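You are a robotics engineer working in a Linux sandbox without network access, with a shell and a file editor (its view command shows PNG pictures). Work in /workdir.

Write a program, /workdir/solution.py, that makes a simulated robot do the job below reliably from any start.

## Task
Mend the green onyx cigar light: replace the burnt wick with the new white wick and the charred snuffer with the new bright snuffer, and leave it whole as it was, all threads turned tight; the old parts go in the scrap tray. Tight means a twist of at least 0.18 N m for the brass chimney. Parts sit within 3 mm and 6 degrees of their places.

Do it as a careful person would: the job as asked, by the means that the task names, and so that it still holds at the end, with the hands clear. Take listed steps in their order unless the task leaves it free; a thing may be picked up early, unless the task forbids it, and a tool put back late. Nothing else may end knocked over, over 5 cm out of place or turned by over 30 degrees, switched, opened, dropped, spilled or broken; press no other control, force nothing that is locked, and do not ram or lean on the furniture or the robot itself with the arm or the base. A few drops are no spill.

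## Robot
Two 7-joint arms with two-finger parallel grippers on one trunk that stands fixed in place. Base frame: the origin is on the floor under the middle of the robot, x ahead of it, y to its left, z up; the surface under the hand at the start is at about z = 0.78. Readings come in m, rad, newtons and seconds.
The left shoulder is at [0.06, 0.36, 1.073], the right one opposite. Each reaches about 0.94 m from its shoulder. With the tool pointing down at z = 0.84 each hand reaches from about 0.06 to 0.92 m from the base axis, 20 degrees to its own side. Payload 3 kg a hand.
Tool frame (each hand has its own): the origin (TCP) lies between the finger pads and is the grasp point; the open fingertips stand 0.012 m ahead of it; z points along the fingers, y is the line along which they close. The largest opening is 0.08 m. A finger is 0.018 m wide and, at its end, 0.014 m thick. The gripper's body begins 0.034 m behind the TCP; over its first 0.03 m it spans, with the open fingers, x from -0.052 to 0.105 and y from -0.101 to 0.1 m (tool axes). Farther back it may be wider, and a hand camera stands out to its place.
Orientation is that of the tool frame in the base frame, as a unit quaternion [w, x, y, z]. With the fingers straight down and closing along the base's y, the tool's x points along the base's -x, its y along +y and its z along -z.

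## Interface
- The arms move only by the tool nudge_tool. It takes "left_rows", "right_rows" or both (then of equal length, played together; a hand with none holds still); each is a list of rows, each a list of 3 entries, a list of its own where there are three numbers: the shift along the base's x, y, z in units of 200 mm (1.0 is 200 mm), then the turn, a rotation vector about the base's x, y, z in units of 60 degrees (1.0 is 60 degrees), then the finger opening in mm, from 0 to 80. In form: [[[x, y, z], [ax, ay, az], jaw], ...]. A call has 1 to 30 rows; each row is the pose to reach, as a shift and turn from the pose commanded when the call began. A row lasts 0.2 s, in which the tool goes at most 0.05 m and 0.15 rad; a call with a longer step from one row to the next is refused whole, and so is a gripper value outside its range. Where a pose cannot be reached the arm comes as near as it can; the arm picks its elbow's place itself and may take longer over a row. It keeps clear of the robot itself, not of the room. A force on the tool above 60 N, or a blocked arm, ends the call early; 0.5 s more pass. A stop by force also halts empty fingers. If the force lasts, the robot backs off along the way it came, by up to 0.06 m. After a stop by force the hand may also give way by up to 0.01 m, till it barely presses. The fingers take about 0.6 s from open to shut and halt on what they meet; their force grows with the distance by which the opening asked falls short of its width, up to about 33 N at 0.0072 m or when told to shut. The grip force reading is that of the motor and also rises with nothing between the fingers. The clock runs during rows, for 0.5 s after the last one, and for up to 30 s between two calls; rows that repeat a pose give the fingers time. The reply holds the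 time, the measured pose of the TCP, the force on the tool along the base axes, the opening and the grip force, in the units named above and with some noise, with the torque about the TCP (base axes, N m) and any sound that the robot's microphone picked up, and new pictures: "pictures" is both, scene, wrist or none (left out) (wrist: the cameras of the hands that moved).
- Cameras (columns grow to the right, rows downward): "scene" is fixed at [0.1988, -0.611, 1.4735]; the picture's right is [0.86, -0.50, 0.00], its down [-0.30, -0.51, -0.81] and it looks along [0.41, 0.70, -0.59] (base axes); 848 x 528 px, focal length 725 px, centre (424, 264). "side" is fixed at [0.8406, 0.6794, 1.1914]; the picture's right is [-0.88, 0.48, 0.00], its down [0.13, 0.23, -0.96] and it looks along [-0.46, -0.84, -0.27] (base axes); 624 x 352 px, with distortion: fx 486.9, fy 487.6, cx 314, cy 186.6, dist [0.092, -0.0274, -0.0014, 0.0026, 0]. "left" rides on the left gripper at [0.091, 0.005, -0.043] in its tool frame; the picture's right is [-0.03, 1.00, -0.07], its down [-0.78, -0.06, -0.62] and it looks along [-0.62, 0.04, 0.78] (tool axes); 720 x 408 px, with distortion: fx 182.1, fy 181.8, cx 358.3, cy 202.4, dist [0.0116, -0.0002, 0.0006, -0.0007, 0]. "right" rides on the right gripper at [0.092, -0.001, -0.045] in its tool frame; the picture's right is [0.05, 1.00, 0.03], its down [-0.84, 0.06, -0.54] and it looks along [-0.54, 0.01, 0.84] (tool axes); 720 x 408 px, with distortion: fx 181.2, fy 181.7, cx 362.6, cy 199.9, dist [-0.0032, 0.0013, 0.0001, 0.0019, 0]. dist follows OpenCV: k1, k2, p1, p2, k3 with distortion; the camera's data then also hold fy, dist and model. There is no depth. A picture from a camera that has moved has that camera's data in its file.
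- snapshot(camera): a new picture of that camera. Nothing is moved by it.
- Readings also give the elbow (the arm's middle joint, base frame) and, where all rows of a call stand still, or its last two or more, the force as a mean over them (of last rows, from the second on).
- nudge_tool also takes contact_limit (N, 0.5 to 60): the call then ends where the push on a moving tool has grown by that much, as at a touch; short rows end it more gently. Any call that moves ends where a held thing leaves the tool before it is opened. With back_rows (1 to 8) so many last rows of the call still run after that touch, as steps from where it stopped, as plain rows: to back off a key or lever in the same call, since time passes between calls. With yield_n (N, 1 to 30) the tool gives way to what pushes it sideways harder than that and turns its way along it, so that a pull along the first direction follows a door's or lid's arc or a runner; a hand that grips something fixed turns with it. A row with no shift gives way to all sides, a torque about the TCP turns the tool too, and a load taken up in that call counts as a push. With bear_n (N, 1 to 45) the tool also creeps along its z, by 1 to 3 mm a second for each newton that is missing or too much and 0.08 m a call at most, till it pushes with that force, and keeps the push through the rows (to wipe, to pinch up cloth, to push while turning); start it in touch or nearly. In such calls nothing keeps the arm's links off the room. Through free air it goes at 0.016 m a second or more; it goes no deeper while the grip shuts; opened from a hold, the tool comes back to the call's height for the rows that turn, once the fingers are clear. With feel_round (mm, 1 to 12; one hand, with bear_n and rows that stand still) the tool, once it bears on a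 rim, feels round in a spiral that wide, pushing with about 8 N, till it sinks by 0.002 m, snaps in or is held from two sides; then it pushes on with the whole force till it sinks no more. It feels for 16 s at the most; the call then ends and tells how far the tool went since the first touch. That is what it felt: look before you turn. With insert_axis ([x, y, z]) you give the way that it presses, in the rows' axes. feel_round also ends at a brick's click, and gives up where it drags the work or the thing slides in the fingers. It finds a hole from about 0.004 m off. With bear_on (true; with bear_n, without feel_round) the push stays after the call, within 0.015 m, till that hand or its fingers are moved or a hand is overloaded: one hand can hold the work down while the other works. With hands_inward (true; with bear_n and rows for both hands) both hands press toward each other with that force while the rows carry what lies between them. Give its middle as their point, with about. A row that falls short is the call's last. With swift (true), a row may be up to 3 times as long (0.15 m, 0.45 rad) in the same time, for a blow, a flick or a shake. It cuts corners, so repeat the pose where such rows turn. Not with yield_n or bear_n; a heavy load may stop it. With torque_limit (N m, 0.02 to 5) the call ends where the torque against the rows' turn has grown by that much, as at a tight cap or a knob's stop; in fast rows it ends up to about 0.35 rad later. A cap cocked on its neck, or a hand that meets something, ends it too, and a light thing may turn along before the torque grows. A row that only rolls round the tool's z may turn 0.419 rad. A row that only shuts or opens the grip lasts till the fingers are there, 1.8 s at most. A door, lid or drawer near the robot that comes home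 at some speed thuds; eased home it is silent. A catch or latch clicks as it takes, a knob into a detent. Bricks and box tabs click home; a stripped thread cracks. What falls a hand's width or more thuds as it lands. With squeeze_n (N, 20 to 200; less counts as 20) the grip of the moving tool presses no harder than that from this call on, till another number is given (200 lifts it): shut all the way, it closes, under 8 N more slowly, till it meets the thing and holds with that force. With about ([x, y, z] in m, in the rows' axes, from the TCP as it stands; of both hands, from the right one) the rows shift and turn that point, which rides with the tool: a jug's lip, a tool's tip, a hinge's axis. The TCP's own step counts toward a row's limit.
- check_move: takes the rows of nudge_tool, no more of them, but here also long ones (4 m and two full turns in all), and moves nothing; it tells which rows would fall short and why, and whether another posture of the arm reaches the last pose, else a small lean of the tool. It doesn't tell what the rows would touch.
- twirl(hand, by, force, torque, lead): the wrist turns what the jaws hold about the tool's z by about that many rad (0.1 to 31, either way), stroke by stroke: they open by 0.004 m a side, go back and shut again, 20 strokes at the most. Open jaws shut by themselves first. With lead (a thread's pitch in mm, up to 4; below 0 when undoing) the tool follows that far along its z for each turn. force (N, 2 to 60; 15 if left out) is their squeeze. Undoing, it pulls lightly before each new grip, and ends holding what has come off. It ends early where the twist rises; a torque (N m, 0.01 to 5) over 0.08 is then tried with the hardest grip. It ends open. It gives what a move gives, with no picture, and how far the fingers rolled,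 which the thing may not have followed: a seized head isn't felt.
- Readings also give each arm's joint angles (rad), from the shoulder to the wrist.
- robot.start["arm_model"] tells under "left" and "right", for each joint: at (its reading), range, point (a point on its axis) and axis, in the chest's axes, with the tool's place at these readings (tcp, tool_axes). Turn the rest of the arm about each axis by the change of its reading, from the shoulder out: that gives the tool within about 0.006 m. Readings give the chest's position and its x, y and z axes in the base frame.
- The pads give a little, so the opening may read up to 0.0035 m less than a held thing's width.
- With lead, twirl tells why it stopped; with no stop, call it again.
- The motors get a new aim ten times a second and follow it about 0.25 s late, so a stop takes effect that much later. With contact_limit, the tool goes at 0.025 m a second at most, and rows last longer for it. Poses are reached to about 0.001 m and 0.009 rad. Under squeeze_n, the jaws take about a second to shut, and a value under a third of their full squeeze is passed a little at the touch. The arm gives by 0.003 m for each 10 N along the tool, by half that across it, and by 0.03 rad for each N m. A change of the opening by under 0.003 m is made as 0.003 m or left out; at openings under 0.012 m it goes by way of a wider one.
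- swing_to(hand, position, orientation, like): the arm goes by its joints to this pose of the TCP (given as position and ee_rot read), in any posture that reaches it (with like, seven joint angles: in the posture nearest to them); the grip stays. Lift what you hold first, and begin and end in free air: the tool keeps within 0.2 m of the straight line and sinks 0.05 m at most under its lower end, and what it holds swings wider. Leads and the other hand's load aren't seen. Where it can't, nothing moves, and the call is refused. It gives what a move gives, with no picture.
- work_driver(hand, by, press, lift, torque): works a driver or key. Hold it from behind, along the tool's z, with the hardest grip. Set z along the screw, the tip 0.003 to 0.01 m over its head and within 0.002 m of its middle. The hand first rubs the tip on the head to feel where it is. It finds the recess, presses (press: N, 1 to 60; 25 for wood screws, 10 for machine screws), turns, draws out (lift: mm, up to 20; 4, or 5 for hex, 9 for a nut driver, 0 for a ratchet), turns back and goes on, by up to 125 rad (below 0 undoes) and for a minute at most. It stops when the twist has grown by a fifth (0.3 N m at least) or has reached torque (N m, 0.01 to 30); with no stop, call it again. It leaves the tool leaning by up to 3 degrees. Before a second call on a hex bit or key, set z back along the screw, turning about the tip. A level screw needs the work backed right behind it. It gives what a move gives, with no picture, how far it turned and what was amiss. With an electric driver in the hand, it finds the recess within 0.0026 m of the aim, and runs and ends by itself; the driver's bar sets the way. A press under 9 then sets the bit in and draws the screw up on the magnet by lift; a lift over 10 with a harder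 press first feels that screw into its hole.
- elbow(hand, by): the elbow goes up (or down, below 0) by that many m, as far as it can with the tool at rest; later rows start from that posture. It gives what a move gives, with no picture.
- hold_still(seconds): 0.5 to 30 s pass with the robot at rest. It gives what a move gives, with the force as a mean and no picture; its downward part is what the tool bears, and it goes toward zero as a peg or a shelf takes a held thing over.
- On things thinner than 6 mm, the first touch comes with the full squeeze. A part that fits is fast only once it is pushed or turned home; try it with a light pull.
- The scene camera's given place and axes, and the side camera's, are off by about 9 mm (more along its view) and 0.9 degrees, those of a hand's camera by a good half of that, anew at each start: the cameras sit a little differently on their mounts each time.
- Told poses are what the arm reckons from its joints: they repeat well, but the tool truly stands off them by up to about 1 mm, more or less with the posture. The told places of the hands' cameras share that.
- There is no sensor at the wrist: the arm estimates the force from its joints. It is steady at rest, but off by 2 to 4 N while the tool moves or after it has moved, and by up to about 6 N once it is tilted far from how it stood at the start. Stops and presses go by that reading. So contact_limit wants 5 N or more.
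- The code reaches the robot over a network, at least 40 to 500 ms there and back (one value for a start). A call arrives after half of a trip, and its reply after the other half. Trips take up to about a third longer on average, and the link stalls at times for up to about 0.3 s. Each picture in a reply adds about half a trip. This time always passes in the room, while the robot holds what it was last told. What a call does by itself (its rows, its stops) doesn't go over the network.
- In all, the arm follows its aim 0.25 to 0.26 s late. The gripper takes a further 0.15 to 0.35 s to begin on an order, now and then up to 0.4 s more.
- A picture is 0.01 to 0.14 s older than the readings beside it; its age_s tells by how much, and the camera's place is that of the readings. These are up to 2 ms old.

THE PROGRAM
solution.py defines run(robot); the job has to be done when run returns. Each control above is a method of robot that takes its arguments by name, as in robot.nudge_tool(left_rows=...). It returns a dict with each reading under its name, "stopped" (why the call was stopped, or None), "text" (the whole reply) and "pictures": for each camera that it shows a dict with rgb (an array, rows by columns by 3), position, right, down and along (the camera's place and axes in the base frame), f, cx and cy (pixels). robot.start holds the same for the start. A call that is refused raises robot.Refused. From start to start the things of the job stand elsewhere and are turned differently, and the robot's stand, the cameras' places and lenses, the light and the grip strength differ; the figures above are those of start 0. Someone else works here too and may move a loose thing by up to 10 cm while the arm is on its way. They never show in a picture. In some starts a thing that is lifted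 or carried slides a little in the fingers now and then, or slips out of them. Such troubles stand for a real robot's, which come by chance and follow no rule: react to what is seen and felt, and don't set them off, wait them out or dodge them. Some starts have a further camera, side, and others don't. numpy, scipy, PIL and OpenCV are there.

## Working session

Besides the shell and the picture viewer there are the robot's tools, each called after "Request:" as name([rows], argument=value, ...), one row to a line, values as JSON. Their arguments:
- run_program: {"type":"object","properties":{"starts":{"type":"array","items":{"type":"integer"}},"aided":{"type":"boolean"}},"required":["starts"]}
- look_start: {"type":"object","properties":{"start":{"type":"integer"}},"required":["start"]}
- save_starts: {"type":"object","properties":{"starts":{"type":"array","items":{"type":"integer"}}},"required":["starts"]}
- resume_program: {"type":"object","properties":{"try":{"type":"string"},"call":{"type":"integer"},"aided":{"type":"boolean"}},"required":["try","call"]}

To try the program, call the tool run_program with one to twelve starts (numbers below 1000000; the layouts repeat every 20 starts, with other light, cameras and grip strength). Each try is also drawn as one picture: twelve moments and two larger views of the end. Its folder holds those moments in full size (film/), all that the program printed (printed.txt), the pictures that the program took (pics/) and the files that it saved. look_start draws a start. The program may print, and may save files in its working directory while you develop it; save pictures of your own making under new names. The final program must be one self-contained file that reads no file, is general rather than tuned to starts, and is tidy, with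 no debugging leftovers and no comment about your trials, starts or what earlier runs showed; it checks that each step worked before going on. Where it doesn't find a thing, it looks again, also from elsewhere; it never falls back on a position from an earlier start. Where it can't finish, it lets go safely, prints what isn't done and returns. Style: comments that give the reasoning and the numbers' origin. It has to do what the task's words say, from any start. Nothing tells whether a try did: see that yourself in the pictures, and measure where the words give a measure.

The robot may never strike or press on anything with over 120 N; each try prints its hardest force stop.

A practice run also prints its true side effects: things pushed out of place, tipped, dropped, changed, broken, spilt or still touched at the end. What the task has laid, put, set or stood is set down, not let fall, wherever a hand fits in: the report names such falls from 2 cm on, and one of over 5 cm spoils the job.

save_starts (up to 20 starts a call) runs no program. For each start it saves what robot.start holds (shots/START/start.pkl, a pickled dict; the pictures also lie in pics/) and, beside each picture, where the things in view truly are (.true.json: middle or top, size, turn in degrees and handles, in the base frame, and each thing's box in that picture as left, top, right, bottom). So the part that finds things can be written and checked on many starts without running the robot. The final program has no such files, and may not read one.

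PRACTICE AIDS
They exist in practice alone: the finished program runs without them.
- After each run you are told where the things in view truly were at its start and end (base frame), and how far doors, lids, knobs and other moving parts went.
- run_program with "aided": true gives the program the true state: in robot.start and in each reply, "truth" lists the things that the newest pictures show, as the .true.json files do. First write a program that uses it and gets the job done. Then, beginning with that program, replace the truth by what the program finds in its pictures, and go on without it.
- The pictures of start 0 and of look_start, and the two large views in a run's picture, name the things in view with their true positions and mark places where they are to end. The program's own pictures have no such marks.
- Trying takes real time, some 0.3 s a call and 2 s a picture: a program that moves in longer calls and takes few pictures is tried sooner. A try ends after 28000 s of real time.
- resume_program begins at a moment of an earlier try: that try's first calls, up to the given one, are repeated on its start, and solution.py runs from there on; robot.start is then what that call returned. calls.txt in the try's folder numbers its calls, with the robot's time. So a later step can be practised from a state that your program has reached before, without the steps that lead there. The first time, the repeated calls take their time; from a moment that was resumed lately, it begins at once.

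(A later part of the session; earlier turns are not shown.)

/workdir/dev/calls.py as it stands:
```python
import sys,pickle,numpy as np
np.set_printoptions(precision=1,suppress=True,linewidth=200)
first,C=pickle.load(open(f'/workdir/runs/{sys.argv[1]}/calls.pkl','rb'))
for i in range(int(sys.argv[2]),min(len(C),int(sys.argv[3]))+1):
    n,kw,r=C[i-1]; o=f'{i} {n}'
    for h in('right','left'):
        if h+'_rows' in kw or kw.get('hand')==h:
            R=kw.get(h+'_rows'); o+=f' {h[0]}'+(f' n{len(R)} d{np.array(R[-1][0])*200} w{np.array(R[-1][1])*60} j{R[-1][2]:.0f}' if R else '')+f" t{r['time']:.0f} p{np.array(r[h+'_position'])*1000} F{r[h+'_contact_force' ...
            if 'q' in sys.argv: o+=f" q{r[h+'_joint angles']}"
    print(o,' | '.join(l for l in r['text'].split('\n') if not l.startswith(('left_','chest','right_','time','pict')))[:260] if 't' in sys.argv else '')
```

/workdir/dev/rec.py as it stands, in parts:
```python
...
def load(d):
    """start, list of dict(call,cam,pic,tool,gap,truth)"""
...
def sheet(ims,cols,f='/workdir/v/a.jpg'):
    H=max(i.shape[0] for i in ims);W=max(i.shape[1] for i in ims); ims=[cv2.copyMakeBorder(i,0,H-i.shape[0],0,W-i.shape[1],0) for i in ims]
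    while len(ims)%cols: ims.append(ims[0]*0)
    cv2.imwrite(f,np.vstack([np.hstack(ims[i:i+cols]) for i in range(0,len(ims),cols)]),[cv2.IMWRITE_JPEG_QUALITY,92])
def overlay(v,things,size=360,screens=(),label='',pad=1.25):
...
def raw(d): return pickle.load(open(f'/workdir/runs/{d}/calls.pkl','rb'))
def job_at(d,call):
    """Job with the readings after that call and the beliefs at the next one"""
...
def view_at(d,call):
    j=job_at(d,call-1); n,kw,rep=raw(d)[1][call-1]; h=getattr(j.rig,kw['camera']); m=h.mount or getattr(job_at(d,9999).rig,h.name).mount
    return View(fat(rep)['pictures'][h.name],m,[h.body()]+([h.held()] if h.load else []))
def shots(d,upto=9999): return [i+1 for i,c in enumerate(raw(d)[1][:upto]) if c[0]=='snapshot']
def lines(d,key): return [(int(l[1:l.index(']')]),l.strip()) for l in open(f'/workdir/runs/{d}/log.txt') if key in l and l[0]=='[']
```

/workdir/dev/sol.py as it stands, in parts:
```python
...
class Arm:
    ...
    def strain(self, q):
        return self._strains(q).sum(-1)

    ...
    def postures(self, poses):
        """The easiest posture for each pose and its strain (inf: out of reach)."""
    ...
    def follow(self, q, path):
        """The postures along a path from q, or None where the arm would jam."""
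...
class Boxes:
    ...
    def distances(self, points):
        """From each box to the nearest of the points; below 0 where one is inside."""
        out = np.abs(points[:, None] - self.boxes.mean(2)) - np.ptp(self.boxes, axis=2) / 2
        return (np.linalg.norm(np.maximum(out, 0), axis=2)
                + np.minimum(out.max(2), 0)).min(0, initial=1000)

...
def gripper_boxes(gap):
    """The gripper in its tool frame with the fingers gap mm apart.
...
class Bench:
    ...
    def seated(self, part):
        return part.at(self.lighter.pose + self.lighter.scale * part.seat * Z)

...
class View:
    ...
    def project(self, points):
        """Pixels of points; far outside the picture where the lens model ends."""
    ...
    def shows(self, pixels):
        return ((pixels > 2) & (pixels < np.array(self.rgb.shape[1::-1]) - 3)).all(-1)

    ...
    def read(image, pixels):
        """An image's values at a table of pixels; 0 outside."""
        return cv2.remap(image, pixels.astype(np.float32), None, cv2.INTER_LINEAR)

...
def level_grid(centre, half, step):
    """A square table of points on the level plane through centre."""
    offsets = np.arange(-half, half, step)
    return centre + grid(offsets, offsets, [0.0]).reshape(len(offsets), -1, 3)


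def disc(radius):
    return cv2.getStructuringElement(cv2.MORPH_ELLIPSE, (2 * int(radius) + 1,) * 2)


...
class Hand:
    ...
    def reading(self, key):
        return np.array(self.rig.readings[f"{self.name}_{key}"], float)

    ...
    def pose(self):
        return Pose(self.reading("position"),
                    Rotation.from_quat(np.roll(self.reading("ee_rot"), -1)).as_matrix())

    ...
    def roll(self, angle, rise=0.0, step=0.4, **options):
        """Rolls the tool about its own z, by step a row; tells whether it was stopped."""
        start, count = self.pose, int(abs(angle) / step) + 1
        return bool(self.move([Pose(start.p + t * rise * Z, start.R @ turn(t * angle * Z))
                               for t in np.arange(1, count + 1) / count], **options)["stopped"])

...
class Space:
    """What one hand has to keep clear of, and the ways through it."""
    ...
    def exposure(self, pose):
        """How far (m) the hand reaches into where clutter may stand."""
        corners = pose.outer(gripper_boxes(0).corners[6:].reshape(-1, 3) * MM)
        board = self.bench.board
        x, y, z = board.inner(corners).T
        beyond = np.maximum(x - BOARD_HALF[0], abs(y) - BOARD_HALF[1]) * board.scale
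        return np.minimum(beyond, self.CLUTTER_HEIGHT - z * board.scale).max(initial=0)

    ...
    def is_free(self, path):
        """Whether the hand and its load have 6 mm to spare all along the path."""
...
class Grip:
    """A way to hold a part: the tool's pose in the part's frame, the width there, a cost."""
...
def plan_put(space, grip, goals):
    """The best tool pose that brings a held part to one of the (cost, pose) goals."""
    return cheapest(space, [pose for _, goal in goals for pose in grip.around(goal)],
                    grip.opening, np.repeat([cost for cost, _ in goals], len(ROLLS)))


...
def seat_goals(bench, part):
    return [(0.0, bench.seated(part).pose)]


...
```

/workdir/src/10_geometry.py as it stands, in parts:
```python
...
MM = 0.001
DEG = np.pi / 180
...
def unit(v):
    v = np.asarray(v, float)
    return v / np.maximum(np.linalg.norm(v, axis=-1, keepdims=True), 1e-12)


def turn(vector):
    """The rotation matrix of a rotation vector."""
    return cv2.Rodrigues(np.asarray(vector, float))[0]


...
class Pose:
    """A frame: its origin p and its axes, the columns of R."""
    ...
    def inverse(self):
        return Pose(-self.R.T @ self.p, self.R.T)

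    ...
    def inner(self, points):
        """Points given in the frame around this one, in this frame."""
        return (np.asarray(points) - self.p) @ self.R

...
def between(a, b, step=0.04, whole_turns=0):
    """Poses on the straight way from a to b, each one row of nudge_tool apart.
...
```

```bash
cd /workdir
grep -h -E "seat |absent" runs/035_start*/log.txt | sed -e 's/  */ /g; s/\[ /[/g; s/E\[.*//' | sort -k3,4 -k2,2 | cut -d' ' -f2- | cut -c1-90; for s in 14 19 7; do echo == $s; dev/lg 035_start$s 0 130| sed -n '/insert white/,$p' | grep -v -E "seat |absent" | head -9; done
```

```text
absent bright snuffer [0.15, 0.23, 0.21]
absent bright snuffer [0.09, 0.09, 0.2]
absent bright snuffer [0.12, 0.15, 0.19]
absent bright snuffer [0.12, 0.15, 0.19]
seat bright snuffer [0.54 0.54 0.1 0.12] [0.14 -0.49 -0. ] 1.72 
seat bright snuffer [0.58 0.57 0.21 0.24] [0.08 -0.48 0.48] 0.17 
seat bright snuffer [0.53 0.53 0.03 0.09] [0.13 -0.46 0.86] 1.00 
absent chimney [0.07, 0.08, 0.07]
absent chimney [0.12, 0.05, 0.08]
absent chimney [0.21, 0.19, 0.17]
seat chimney [0.7 0.7 0.24 0.24] [0.24 -0.61 0.36] 0.32 
seat chimney [0.71 0.71 0.28 0.28] [0.23 -0.55 0.26] 0.34 
seat chimney [0.75 0.75 0.26 0.26] [0.18 -0.28 -0.28] 0.17 
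absent collar [-0.0, 0.03, 0.06]
absent collar [-0.05, -0.07, -0.08]
absent collar [-0.08, -0.06, 0.01]
seat collar [0.57 0.2 0.25 0.25] [0.69 -0.27 -0.82] 0.25 
seat collar [0.63 0.63 0.15 0.18] [1.13 -0.54 -0.63] 0.50 
seat collar [0.72 0.72 0.08 0.16] [0.86 -0.55 -0.22] 0.55 
absent white wick [0.08, 0.06, 0.01]
absent white wick [-0.02, -0.12, -0.02]
absent white wick [0.07, -0.03, -0.0]
absent white wick [0.08, 0.06, 0.1]
absent white wick [0.09, -0.0, 0.01]
absent white wick [0.18, 0.02, 0.07]
absent white wick [0.08, 0.06, 0.01]
absent white wick [0.27, 0.02, -0.01]
seat white wick [0.22 0.01 0.02 0.02] [0.32 0.56 0.05] 0.76 
seat white wick [0.26 0.02 0.1 0.03] [-0. 0.3 -1.05] 0.86 
seat white wick [0.33 0.03 -0.01 -0.02] [0.05 0.11 -0.81] 0.41 
seat white wick [0.34 -0.02 -0.05 -0. ] [-0.22 -0.16 -0.64] 1.17 
seat white wick [0.27 0.13 0.06 0.09] [-0.24 -0.35 -0.95] 0.22 
seat white wick [0.27 0.02 -0.01 0.01] [0.01 0.07 -1.03] 0.76 
seat white wick [0.29 0. -0.04 -0.01] [0.23 0.2 -0.9 ] 0.36 
seat white wick [0.35 -0.02 0.01 0.04] [-0.86 -0.05 -0.89] 0.65 
seat white wick [0.31 -0.05 0.01 0.02] [-1.01 -0.1 -0.74] 0.26 
seat white wick [0.25 -0.03 0.02 -0.01] [-0.63 0.12 -0.64] 1.46 
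seat white wick [0.27 0.01 0.05 0.08] [-0.14 0.95 -0.46] 0.35 
== 14
[163] insert white wick [0. -0.37 7.15] [0.1 2.3 -1.4]
[164] -> nudge_tool stopped in row 1 (right hand): it sank and bears again, or is held from two sides; the commanded pose is now t
[164] felt [1.2 -0.57 -1.15]
[170] lighter 2 0.69 [0.74 0.32 0. ] E[0.33 -0.09 0.92]
[170] TROUBLE the white wick does not sit right
[178] lighter 2 0.55 [0.23 -0.19 0. ] E[0.57 -0.28 0.92]
[182] locate white wick [0.08 -0.04] 0.41 0.41 E[-1.04 0.16 0.6 ] tilt 0/0
[182] guess 0.50 E[-92.57 15. -31.13] tilt 0/0
[186] locate white wick [0.4 0.32] 0.40 0.25 E[-98.33 12.93 -31.55] tilt 0/0
== 19
[127] insert white wick [-0.08 0.15 -1.32] [-1. 0.7 0.5]
[133] lighter 2 0.47 [-0.09 0.15 0. ] E[-0.37 0.79 0.59]
[133] TROUBLE the white wick does not sit right
[141] lighter 2 0.61 [-0.13 -0.03 0. ] E[-0.5 0.76 0.59]
[145] locate white wick [0.3 0.02] 0.38 0.44 E[-0.54 0.11 0.1 ] tilt 0/0
[145] guess 0.34 E[-29.87 92.88 -52.51] tilt 96/0
[146] -> nudge_tool stopped in row 7 (right hand): the force on the tool passed its limit at 73 N (the readings are from after the
[146] TROUBLE the right hand was stopped on its way: stopped in row 7 (right hand): the force on the tool passed its limit at 73 N
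[154] locate white wick [0.12 0.3 ] 0.30 -0.01 E[-26.8 99.98 -55.49] tilt 95/0
== 7
[127] insert white wick [0.36 0.28 -0.38] [-0.9 -1.3 0.1]
[133] lighter 2 0.52 [0.08 0.12 0. ] E[-0.67 0.86 -0.21]
[133] TROUBLE the white wick does not sit right
[141] lighter 2 0.50 [0.17 0.53 0. ] E[-0.5 1.38 -0.21]
[145] locate white wick [0.14 0.16] 0.31 0.20 E[-0.89 0.78 0.04] tilt 0/0
[145] guess 0.36 E[90.83 194.72 -59.69] tilt 89/0
[149] locate white wick [-0.02 0.19] 0.27 0.33 E[91.01 197.88 -60.31] tilt 86/0
[149] guess 0.35 E[-45.71 82.83 -46.69] tilt 90/0
[154] locate white wick [0.05 0.34] 0.34 -0.07 E[-39. 82.29 -45.82] tilt 88/0
```

```bash
cd /workdir && cat > /tmp/t.py <<'E'
from rec import *
ims=[]
for n in (14,19,7,16,12,9):
    d=f'035_start{n}'; c=[c for c,l in lines(d,'seat white') if c>lines(d,'insert white')[0][0]][0]; j=job_at(d,c); b=j.bench
    for k in shots(d,c)[-2:]:
        ims.append(overlay(view_at(d,k),[b.seated(b.new_wick)],280,screens=[b.lighter],pad=1.2,label=f'{n} {k}'))
sheet(ims,6)
E
dev/py /tmp/t.py
```

```text
(no output)
```

View /workdir/v/a.jpg

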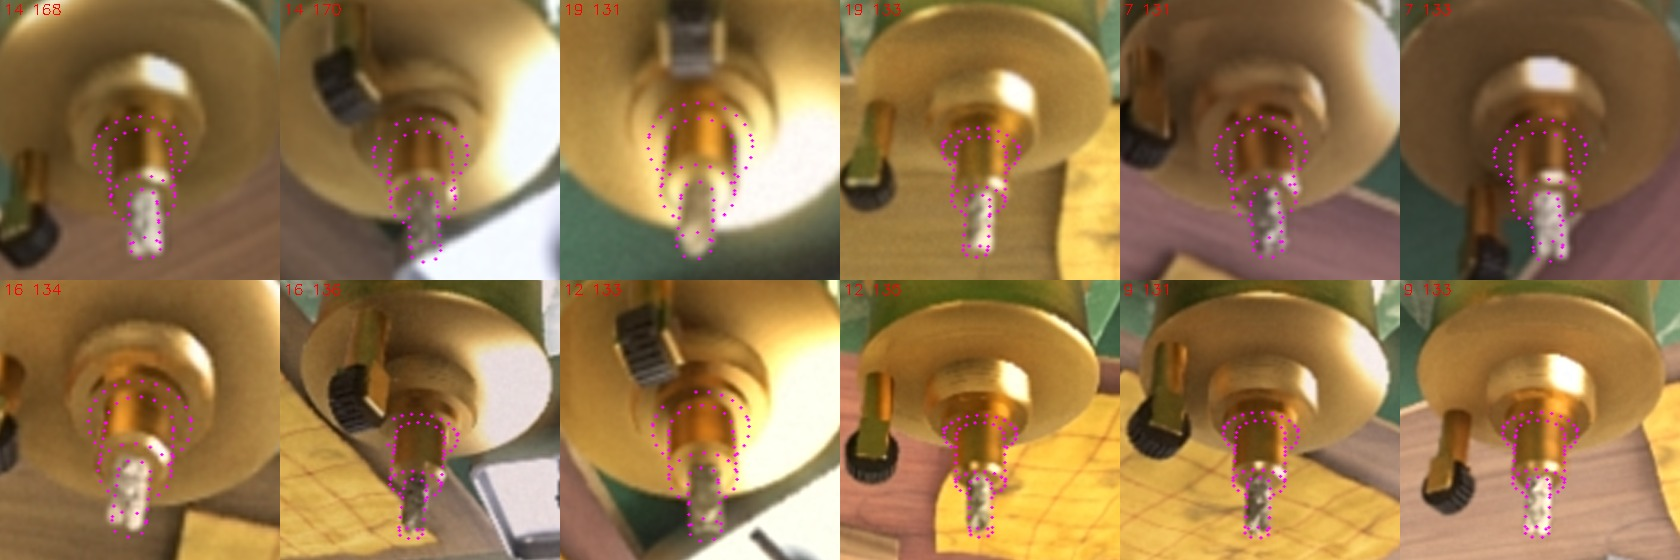

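```bash
cd /workdir && cat >> dev/rec.py <<'E'
def path(d):
    """(call, hand, pose, gap) for every row"""
    first,calls=raw(d); st=dict(first)
    for i,(n,kw,rep) in enumerate(calls):
        for h in('right','left'):
            p=Pose(st[h+'_position'],Rotation.from_quat(np.roll(st[h+'_ee_rot'],-1)).as_matrix())
            for r in kw.get(h+'_rows',[]): yield i+1,h,Pose(p.p+np.array(r[0])*.2,turn(np.array(r[1])*60*DEG)@p.R),max(r[2]*MM,st[h+'_finger_gap'])
        st.update(rep)
E
cat > /tmp/t.py <<'E'
from rec import *
import json
d='035_start16'; first,calls=raw(d)
T=[t for t in first['truth'] if t['name'] in('cotton swab','small screwdriver','wooden tool block')]
for t in T: print(t['name'],t['centre'],t['size'],t['tilt'],t['foot_top_z'])
P=np.array([[*t['centre'][:2],z] for t in T for z in np.linspace(*t['foot_top_z'],20)])
m={}
for c,h,p,g in path(d):
    D=gripper_boxes(round(g/MM)).distances(p.inner(P)/MM)
    if D.min()<m.get(c,(25,))[0]: m[c]=(round(D.min()),int(D.argmin()))
print(m)
for f in sorted(glob.glob('/workdir/shots/*/'),key=lambda s:int(s.split('/')[-2])):
    T={}
    for g in glob.glob(f+'**/*.true.json',recursive=True):
        J=json.load(open(g)); T.update({t['name']:t for t in (J if isinstance(J,list) else J['things'])})
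    o=T.get('onyx cigar light body') or T['brass chimney']; s=T['charred snuffer']['size'][2]/33.7; L=Pose(o['centre'],turn((o['yaw']+90)*DEG*Z))
    print(f.split('/')[-2],*[(np.round(L.inner(T[n]['centre'])[:2]/s),int(T[n]['yaw']-o['yaw'])) if n in T else None for n in('wooden tool block',)],*[np.round(L.inner(T[n]['centre'])[:2]/s) if n in T else None for n in('toothbrush','white wick','bright snuffer')])
E
dev/py /tmp/t.py | sed 's/array//; s/\. */ /g'; dev/lg 035_start16 240 140 | head -20;  python3 dev/calls.py 035_start16 243 251 q | cut -c1-200
```

```text
cotton swab [0 627, -0 408, 0 818] [0 004, 0 004, 0 136] 172 [0 75, 0 886]
cotton swab [0 652, -0 386, 0 818] [0 004, 0 004, 0 136] 172 [0 75, 0 886]
cotton swab [0 683, -0 392, 0 818] [0 004, 0 004, 0 136] 172 [0 75, 0 886]
small screwdriver [0 71, -0 378, 0 805] [0 011, 0 011, 0 104] 0 [0 752, 0 857]
wooden tool block [0 668, -0 389, 0 763] [0 045, 0 116, 0 036] 0 [0 745, 0 781]
{229: (-6, 12), 231: (-7, 12), 232: (-7, 12), 233: (-7, 12), 234: (-4, 7)}
0 (([ 148 , -329 ]), 42) [ 176 -220 ] [  46 -168 ] [  49 -111 ]
1 (([ 160 , -297 ]), 35) [ 208 -138 ] [-127 -138 ] [-107 -97 ]
2 (([ 103 , -289 ]), -12) [ 182 -181 ] [77 35 ] [ -37 -146 ]
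3 (([ 125 , -310 ]), -8) None [ -50 -279 ] [  -7 -116 ]
4 (([ 109 , -353 ]), 48) [ 141 -178 ] [-117 -149 ] [76 14 ]
5 (([  47 , -323 ]), 46) [ 151 -236 ] [-71 -24 ] [ -30 -176 ]
6 (([  76 , -338 ]), 29) [ 160 -241 ] [ -82 -137 ] [  27 -131 ]
7 (([ 136 , -341 ]), 37) [ 197 -190 ] [ 73 -54 ] [  43 -188 ]
8 (([ 138 , -299 ]), -8) [ 205 -191 ] [-142 -126 ] [77 20 ]
9 (([ 131 , -354 ]), 11) [ 174 -242 ] [ 48 -64 ] [-72 -24 ]
10 None None [  42 -199 ] [-130 -60 ]
11 (([  94 , -340 ]), 8) [ 166 -227 ] [  74 -185 ] [  42 -134 ]
12 (([ 114 , -356 ]), 5) [ 161 -256 ] [-121 -179 ] [ -73 -246 ]
13 (([ 109 , -340 ]), 39) [ 162 -231 ] [-139 -74 ] [-91 -49 ]
14 (([ 130 , -323 ]), -14) [ 179 -188 ] [ -25 -132 ] [-113 -181 ]
15 (([ 124 , -348 ]), -10) [ 164 -241 ] [  31 -179 ] [ -31 -131 ]
16 (([  60 , -302 ]), 15) [ 153 -215 ] [ -9 -70 ] [ -60 -240 ]
17 (([ 139 , -313 ]), 34) [ 219 -194 ] [-127 -85 ] [94 65 ]
18 (([ 133 , -284 ]), 25) [ 190 -184 ] [-139 -108 ] [  30 -116 ]
19 (([ 159 , -345 ]), 19) [ 129 -256 ] [-176 -104 ] [-122 -28 ]
[240] confirm bright snuffer 0.84 [1.67 0.44 0.12] E[-0.08 1.58 -0.79] tilt 58/58
[248] locate bright snuffer [0.57 0.78 0.55 0.61] 0.87 0.69 E[-0.67 1.39 -1.1 ] tilt 58/58
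[248] absent bright snuffer [0.12, 0.15, 0.19]
[252] locate bright snuffer [0.61 0.86 0.67 0.65] 0.97 0.69 E[-0.82 1.07 -0.4 ] tilt 56/58
[252] plan bright snuffer right 4.13
[254] confirm bright snuffer 0.85 [0.17 -0.09 0.01] E[-0.7 0.95 -0.31] tilt 55/58
[256] grip bright snuffer right pitch 55.00 off [-0.49 0.19 0.56] gap -1.06 [1.1 0.8 1.1] G 40.9
[259] held bright snuffer E[0.3 0.72 -0.59] tilt 0/3
[261] insert bright snuffer [0.45 -0.73 1.97] [3.6 -0.2 1.1]
[263] plan bright snuffer right 0.49
[265] lighter 1 0.69 [0.34 -0.43 0. ] E[0.1 0.82 0.3 ]
[273] push [0.4 0.1 -0.7] [-1.4 -0.6 16.2]
[274] -> nudge_tool None snap
[283] lighter 2 0.51 [0.05 0.1 0. ] E[0.15 0.92 0.3 ]
[283] seat bright snuffer [0.53 0.53 0.03 0.09] [0.13 -0.46 0.86] 1.00 E[0.36 0.46 0. ] tilt 1/0
[285] cpu 63.62
243 nudge_tool l n1 d[0. 0. 0.] w[0. 0. 0.] j60 t476 p[ 340.   400.1 1122.6] F[-1.1, -1.1, 0.2] g59.7/0.0 q[0.021, -0.915, -0.126, 2.697, -0.105, 1.356, -0.035] 
244 nudge_tool l n2 d[0. 0. 0.] w[0. 0. 0.] j60 t477 p[ 340.   400.1 1122.6] F[-1.0, -1.1, 0.2] g59.7/0.1 q[0.021, -0.915, -0.126, 2.697, -0.105, 1.356, -0.035] 
245 nudge_tool r n6 d[ 15.6   1.1 -55.8] w[ 0.5 18.1 -0.2] j80 t480 p[523.9 -30.8 832.4] F[0.8, 1.8, 0.4] g79.8/0.0 q[0.782, 0.449, -0.159, 2.147, 0.131, 0.557, 0.531] 
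246 snapshot 
247 nudge_tool r n14 d[-15.1  13.9  -0.6] w[ 0.1 -0.1 90.2] j80 t483 p[509.  -17.4 831.2] F[-0.2, 1.7, 1.5] g79.8/0.0 q[0.522, 0.44, 0.126, 2.161, -0.106, 0.548, -0.843] 
248 snapshot 
249 nudge_tool r n4 d[-0.8  0.4  0.3] w[ 0.2 -0.1  0.2] j80 t486 p[508.1 -16.8 831.4] F[0.6, 2.0, 1.2] g79.8/0.1 q[0.517, 0.436, 0.131, 2.169, -0.103, 0.536, -0.853] 
250 snapshot 
251 nudge_tool r n14 d[-14.3 -15.1   0.1] w[-0.4 -0.1 89.6] j80 t490 p[493.8 -31.6 831.7] F[-0.1, 1.6, 0.1] g79.8/0.0 q[0.213, 0.431, 0.412, 2.229, -0.332, 0.541, -2.258] 
```

```bash
cd /workdir && cat > /tmp/t.py <<'E'
from rec import *
def uprights(bench,views):
    step=.0025
    plane=level_grid(bench.board.pose.p,.45,step); layers=[]
    for h in np.arange(.04,.125,.01):
        total=0;count=0
        for v in views:
            px=v.project(plane+h*Z); n=unit(v.project(plane+(h+1e-4)*Z)-px)
            total=total-(v.read(v.bearings,px)*np.dstack([n[...,0]**2-n[...,1]**2,2*n.prod(-1)])).sum(-1); count=count+v.shows(px)
        layers.append(cv2.dilate((total/np.maximum(count,4)).astype('f4'),disc(3)))
    return plane,np.median(layers,0)
ims=[]
for d in ['035_start%d'%i for i in(16,14,19,7,12,9)]:
    b=job_at(d,22).bench; V=[view_at(d,k) for k in shots(d)[2:8]]; t=time.time(); pl,s=uprights(b,V)
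    T={}
    for c in [raw(d)[0]]+[c[2] for c in raw(d)[1][:20]]: T.update({(t['name'],tuple(np.round(t['centre'],2))):t for t in c.get('truth') or [] if 'foot_top_z' in t})
    im=cv2.applyColorMap((np.clip(s,0,.8)/.8*255).astype('u1'),cv2.COLORMAP_JET); o=[]
    for (n,_),x in T.items():
        if x['foot_top_z'][1]>b.board.pose.p[2]+.06:
            i,k=((np.array(x['centre'])-pl[0,0])[:2]/.0025).astype(int); cv2.circle(im,(k,i),9,(255,255,255))
            o.append((n[:12],round(float(s[max(i-3,0):i+4,max(k-3,0):k+4].max(initial=0)),2)))
    print(d,round(time.time()-t,1),o); ims.append(cv2.resize(im[::-1,::-1],None,fx=1.3,fy=1.3))
sheet(ims,3)
E
dev/py /tmp/t.py
```

```text
035_start16 1.4 [('brass chimne', 0.51), ('charred snuf', 0.51), ('cotton swab', 0.69), ('cotton swab', 0.7), ('cotton swab', 0.8), ('small screwd', 0.89), ('onyx cigar l', 0.51)]
035_start14 1.4 [('brass chimne', 0.46), ('charred snuf', 0.46), ('cotton swab', 0.74), ('cotton swab', 0.59), ('cotton swab', 0.52), ('small screwd', 0.6), ('onyx cigar l', 0.46)]
035_start19 1.4 [('brass chimne', 0.62), ('charred snuf', 0.62), ('cotton swab', 0.54), ('cotton swab', 0.67), ('cotton swab', 0.5), ('small screwd', 0.67), ('onyx cigar l', 0.62)]
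035_start7 1.3 [('brass chimne', 0.49), ('charred snuf', 0.49), ('cotton swab', 0.65), ('cotton swab', 0.65), ('cotton swab', 0.68), ('small screwd', 0.84), ('onyx cigar l', 0.49)]
035_start12 1.2 [('brass chimne', 0.48), ('charred snuf', 0.48), ('cotton swab', 0.14), ('cotton swab', 0.33), ('cotton swab', 0.4), ('small screwd', 0.49), ('onyx cigar l', 0.48)]
035_start9 1.3 [('brass chimne', 0.44), ('charred snuf', 0.44), ('cotton swab', 0.62), ('cotton swab', 0.46), ('onyx cigar l', 0.44), ('cotton swab', 0.47), ('small screwd', 0.74)]
```

View /workdir/v/a.jpg

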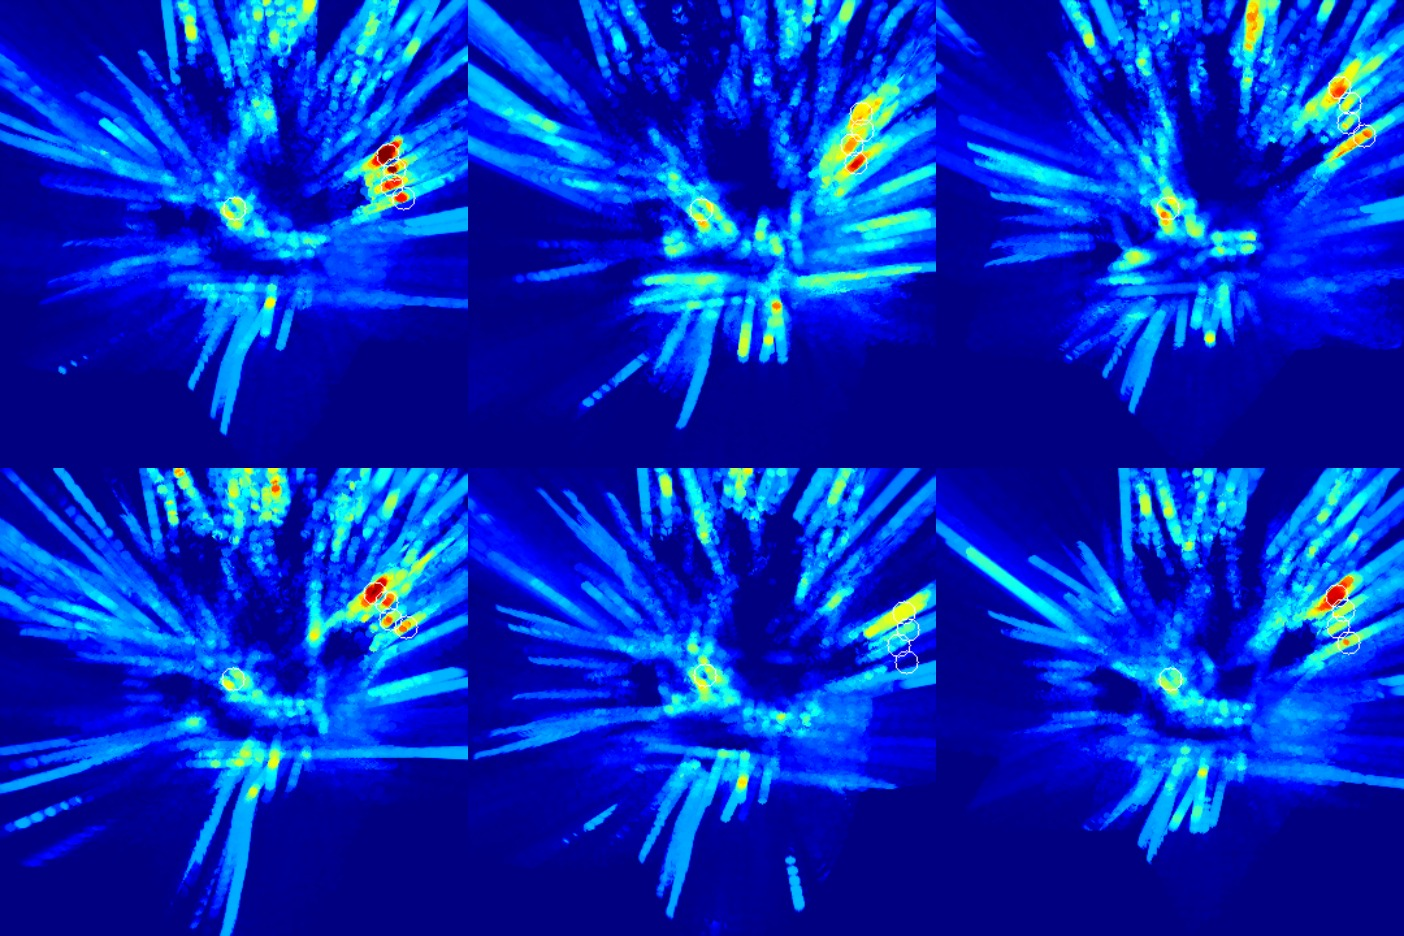

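```bash
cd /workdir && cat > /tmp/t.py <<'E'
from rec import *
ims=[]; A={}
for d in ['035_start%d'%i for i in(16,14,19,7,12,9)]:
    b=job_at(d,22).bench
    for c in [raw(d)[0]]+[c[2] for c in raw(d)[1]]:
        for t in c.get('truth') or []:
            if 'foot_top_z' in t: A.setdefault(t['name'],[]).append([*b.board.inner(t['centre'])[:2],(t['foot_top_z'][1]-b.board.pose.p[2])/b.board.scale])
    pl=level_grid(b.board.pose.p-.011*Z+[.12,0,0],.7,.0026)[::-1,::-1][120:-130]
    V=[view_at(d,k) for k in shots(d)[:2]]; I=[v.read(v.rgb,v.project(pl))[...,::-1] for v in V]; w=I[0].shape[1]//2
    ims.append(np.hstack([I[1][:,:w],I[0][:,w:]]))
for n,a in A.items():
    a=np.array(a)
    if a[:,2].max()>15 and a[:,0].min()<380 and np.hypot(*a[:,:2].T).min()>230: print(n,a.min(0).round(),a.max(0).round())
sheet(ims,3)
E
dev/py /tmp/t.py
```

```text
cotton swab [  65. -377.  125.] [ 225. -298.  150.]
small screwdriver [ 146. -353.   98.] [ 254. -291.  116.]
wooden tool block [ 105. -357.   23.] [ 207. -301.   30.]
felt polishing block [286. -90.  12.] [335.  -1.  36.]
glass soaking dish [ 320. -240.   27.] [ 320. -240.   27.]
filling cradle [ 343. -184.   15.] [377. -90.  18.]
glass spirit pot [ 327. -306.   19.] [ 356. -289.   21.]
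```

View /workdir/v/a.jpg

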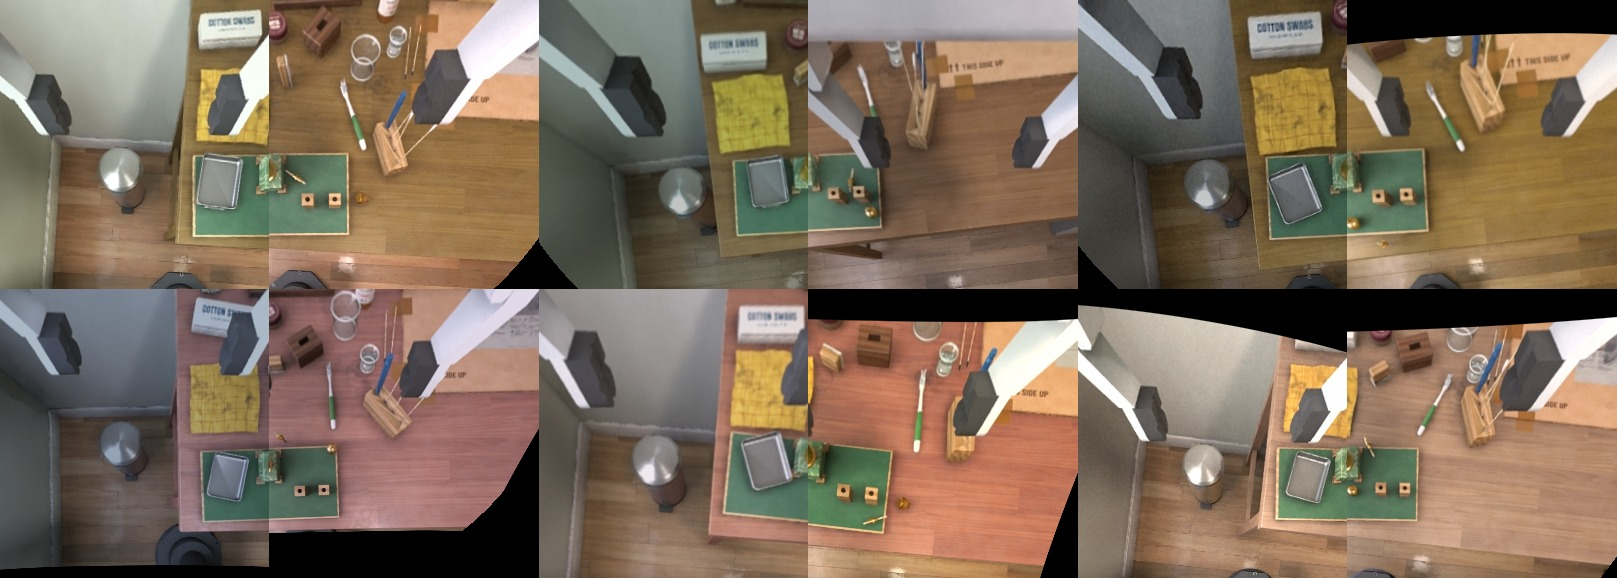

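```bash
cd /workdir && grep -c "] swing" runs/03[45]_*/log.txt | tr '\n' ' '; cat > /tmp/t.py <<'E'
from rec import *
for d in sorted(glob.glob('/workdir/runs/03[45]_*')):
    d=d.split('/')[-1]; first,calls=raw(d); st=dict(first)
    for i,(n,kw,rep) in enumerate(calls):
        if n=='swing_to':
            h=kw['hand']; print(d,i+1,h,np.array(st[h+'_joint angles']),np.array(kw['like']),np.array(rep[h+'_joint angles'])[[2,4,5,6]])
        st.update(rep)
print(first['arm_model']['right']['range'])
E
dev/py /tmp/t.py | sed 's/  */ /g' | head -30
```

```text
runs/034_start1/log.txt:1 runs/034_start12/log.txt:0 runs/034_start2/log.txt:0 runs/034_start5/log.txt:0 runs/035_start12/log.txt:0 runs/035_start14/log.txt:4 runs/035_start16/log.txt:1 runs/035_start19/log.txt:4 runs/035_start7/log.txt:7 runs/035_start9/log.txt:1 034_start1 132 right [ 0.56 0.1 0.05 2.14 -0.01 0.9 1.67] [ 1.39 0.73 -0.61 2.21 0.16 0.35 1.52] [-1.1 -0.28 0.87 1.68]
035_start14 294 right [-0.68 -1. 0.41 2.68 0.34 1.42 -0.5 ] [0.66 1.02 0.02 1.04 0.2 1.37 0.6 ] [0.29 0.01 1.75 0.74]
035_start14 392 right [-0.55 0.75 1.38 1.79 -0.77 1.28 -2.12] [-0.14 -0.91 0. 2.7 0. 1.35 -0.14] [ 0. 0. 1.35 -0.14]
035_start14 395 left [ 0.87 -1.25 -0.68 2.64 -0.64 1.65 0.56] [0.26 0.36 0. 1.83 0.05 1.12 0.24] [0.01 0.04 1.27 0.25]
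035_start19 227 right [ 0.1 0.44 0.79 1.5 -0.5 1.36 1.75] [ 0.8 0.36 -0. 1.98 0. 0.81 -2.86] [ 0.04 -0.01 1.23 -2.85]
035_start19 244 right [ 1.19 0.92 -0.83 0.85 0.43 1.28 0.64] [-0.14 -0.91 -0. 2.7 0. 1.35 -0.14] [-0.01 -0. 1.35 -0.13]
035_start19 391 left [ 1.92 0.24 -1.41 1.92 0.08 1.14 1.27] [-0.14 -0.91 0. 2.7 0. 1.35 -0.14] [-0.01 -0. 1.35 -0.14]
035_start19 394 right [-0.8 -1.05 0.49 2.68 0.42 1.46 -0.59] [ 0.83 0.47 -0. 1.8 0. 0.87 -1.26] [ 0.05 -0.02 1.27 -1.25]
035_start7 186 right [-0.26 0.72 1.29 1.87 -0.76 1.16 -1.32] [-0.14 -0.91 -0. 2.7 0. 1.35 -0.14] [-0. -0. 1.35 -0.14]
035_start7 310 right [-0.89 -1.08 0.54 2.67 0.47 1.5 -0.65] [0.65 0.47 0.02 2.18 0.29 0.8 0.44] [0.51 0.17 1.2 0.59]
035_start7 353 right [-0.6 0.6 1.53 2.17 -0.71 1.06 -2.34] [-0.14 -0.91 -0. 2.7 0. 1.35 -0.14] [-0. -0. 1.35 -0.14]
035_start7 356 left [ 1.1 -1.44 -0.74 2.62 -0.77 1.82 0.74] [0.64 0.33 0.01 2. 0.13 0.95 0.57] [0.13 0.09 1.1 0.61]
035_start7 409 right [-0.88 0.41 1.7 2.32 -0.51 0.94 -0.95] [-0.14 -0.91 -0. 2.7 0. 1.35 -0.14] [ 0. 0. 1.35 -0.14]
035_start7 462 right [-0.81 0.63 1.67 2.29 -0.73 1.06 -0.8 ] [-0.14 -0.91 -0. 2.7 0. 1.35 -0.14] [ 0. -0. 1.35 -0.14]
035_start7 477 left [ 1.99 0.54 -1.27 2.03 0.41 0.97 1.31] [-0.14 -0.91 -0. 2.7 0. 1.35 -0.14] [-0. -0. 1.35 -0.14]
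035_start9 241 right [-0.85 0.73 1.35 2.08 -0.75 0.63 -0.18] [ 0.33 0.56 0.04 1.81 0.53 0.92 -2.09] [ 0.14 0.42 1.13 -1.95]
[[-2.86234, 2.86234], [-1.72788, 1.72788], [-2.86234, 2.86234], [0.10472, 3.03687], [-2.86234, 2.86234], [-0.57596, 3.12414], [-3.64774, 2.07694]]
```

```bash
cd /workdir && cat > /tmp/t.py <<'E'
from rec import *
d='035_start16'; c=lines(d,'] swing')[0][0]; j=job_at(d,c); b=j.bench; h=j.rig.right; sp=Space(b,h); part=b.new_snuffer
cost,pose=plan_put(sp,Grip(h.load.pose.inverse(),h.gap,0),seat_goals(b,part)); goal=pose+.019*Z
q=h.reading('joint angles'); qg,e=h.arm.postures([goal]); print(cost,q,qg,e,h.pose.axis,goal.axis,h.pose.p,goal.p)
for rise in (.09,.12,.16):
    level=min(h.pose.p[2],goal.p[2])+rise; a,bb=(p+max(0,level-p.p[2])*Z for p in (h.pose,goal))
    for w in (0,1,-1):
        P=between(h.pose,a)+between(a,bb,.04,w)+between(bb,goal); f=h.arm.follow(q,P); ac=[a]+between(a,bb,.01,w)
        print(rise,w,f and (f[-1],h.arm.strain(f[-1]),all(map(sp.links_clear,f))),round(max(map(sp.exposure,ac)),3),sp.is_free(ac))
print(sp.exposure(h.pose),sp.exposure(goal))
E
dev/py /tmp/t.py | sed 's/  */ /g'
```

```text
2.523465068572023 [-0.14 0.52 0.02 2.25 1.1 0.85 0.52] [[ 0.99 0.44 -0.38 2.27 -2.34 0.86 -3.36]] [0.76] [ 0.01 0.68 -0.73] [ 0.97 -0.02 -0.26] [ 0.55 -0.33 0.77] [ 0.6 -0.08 0.89]
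0.09 0 None 0.086 False
0.09 1 None 0.093 False
0.09 -1 None 0.112 False
0.12 0 None 0.06 True
0.12 1 None 0.079 True
0.12 -1 None 0.096 True
0.16 0 None 0.041 True
0.16 1 None 0.052 True
0.16 -1 None 0.056 True
0.1349466672275116 0.0
```

```bash
cd /workdir && wc -l src/*.py && ls dev runs
```

```text
  127 src/10_geometry.py
   97 src/20_arm.py
  170 src/30_shapes.py
  132 src/35_kit.py
  155 src/40_cameras.py
   87 src/45_fitting.py
  137 src/47_search.py
  255 src/50_hands.py
  215 src/60_planning.py
  190 src/65_looking.py
  338 src/70_job.py
 1903 total
dev:
aid.py
build.py
calls.py
head1.py
lg
lib0.py
mont.py
py
rec.py
sol.py
sub.py
t_felt.py
t_find.py
vis0.py
wrap.py
x_pull.py
x_survey.py
x_t.py

runs:
002_start0
003_start12
004_start11
005_start11
006_start11
007_start11
008_start11
009_start11
010_start11
011_start11
012_start11
013_start11
014_start11
015_start0
015_start14
016_start0
016_start1
016_start12
016_start13
016_start19
016_start2
016_start5
016_start7
017_start0
017_start2
018_start2
019_start2
020_start2
021_start2
022_start2
023_start1
023_start3
023_start4
023_start5
023_start6
023_start7
023_start8
023_start9
024_start2
025_start2
026_start2
027_start2
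028_start0
028_start2
029_start0
029_start2
030_start2
031_start0
032_start0
033_start0
034_start1
034_start12
034_start2
034_start5
035_start12
035_start14
035_start16
035_start19
035_start7
035_start9
```

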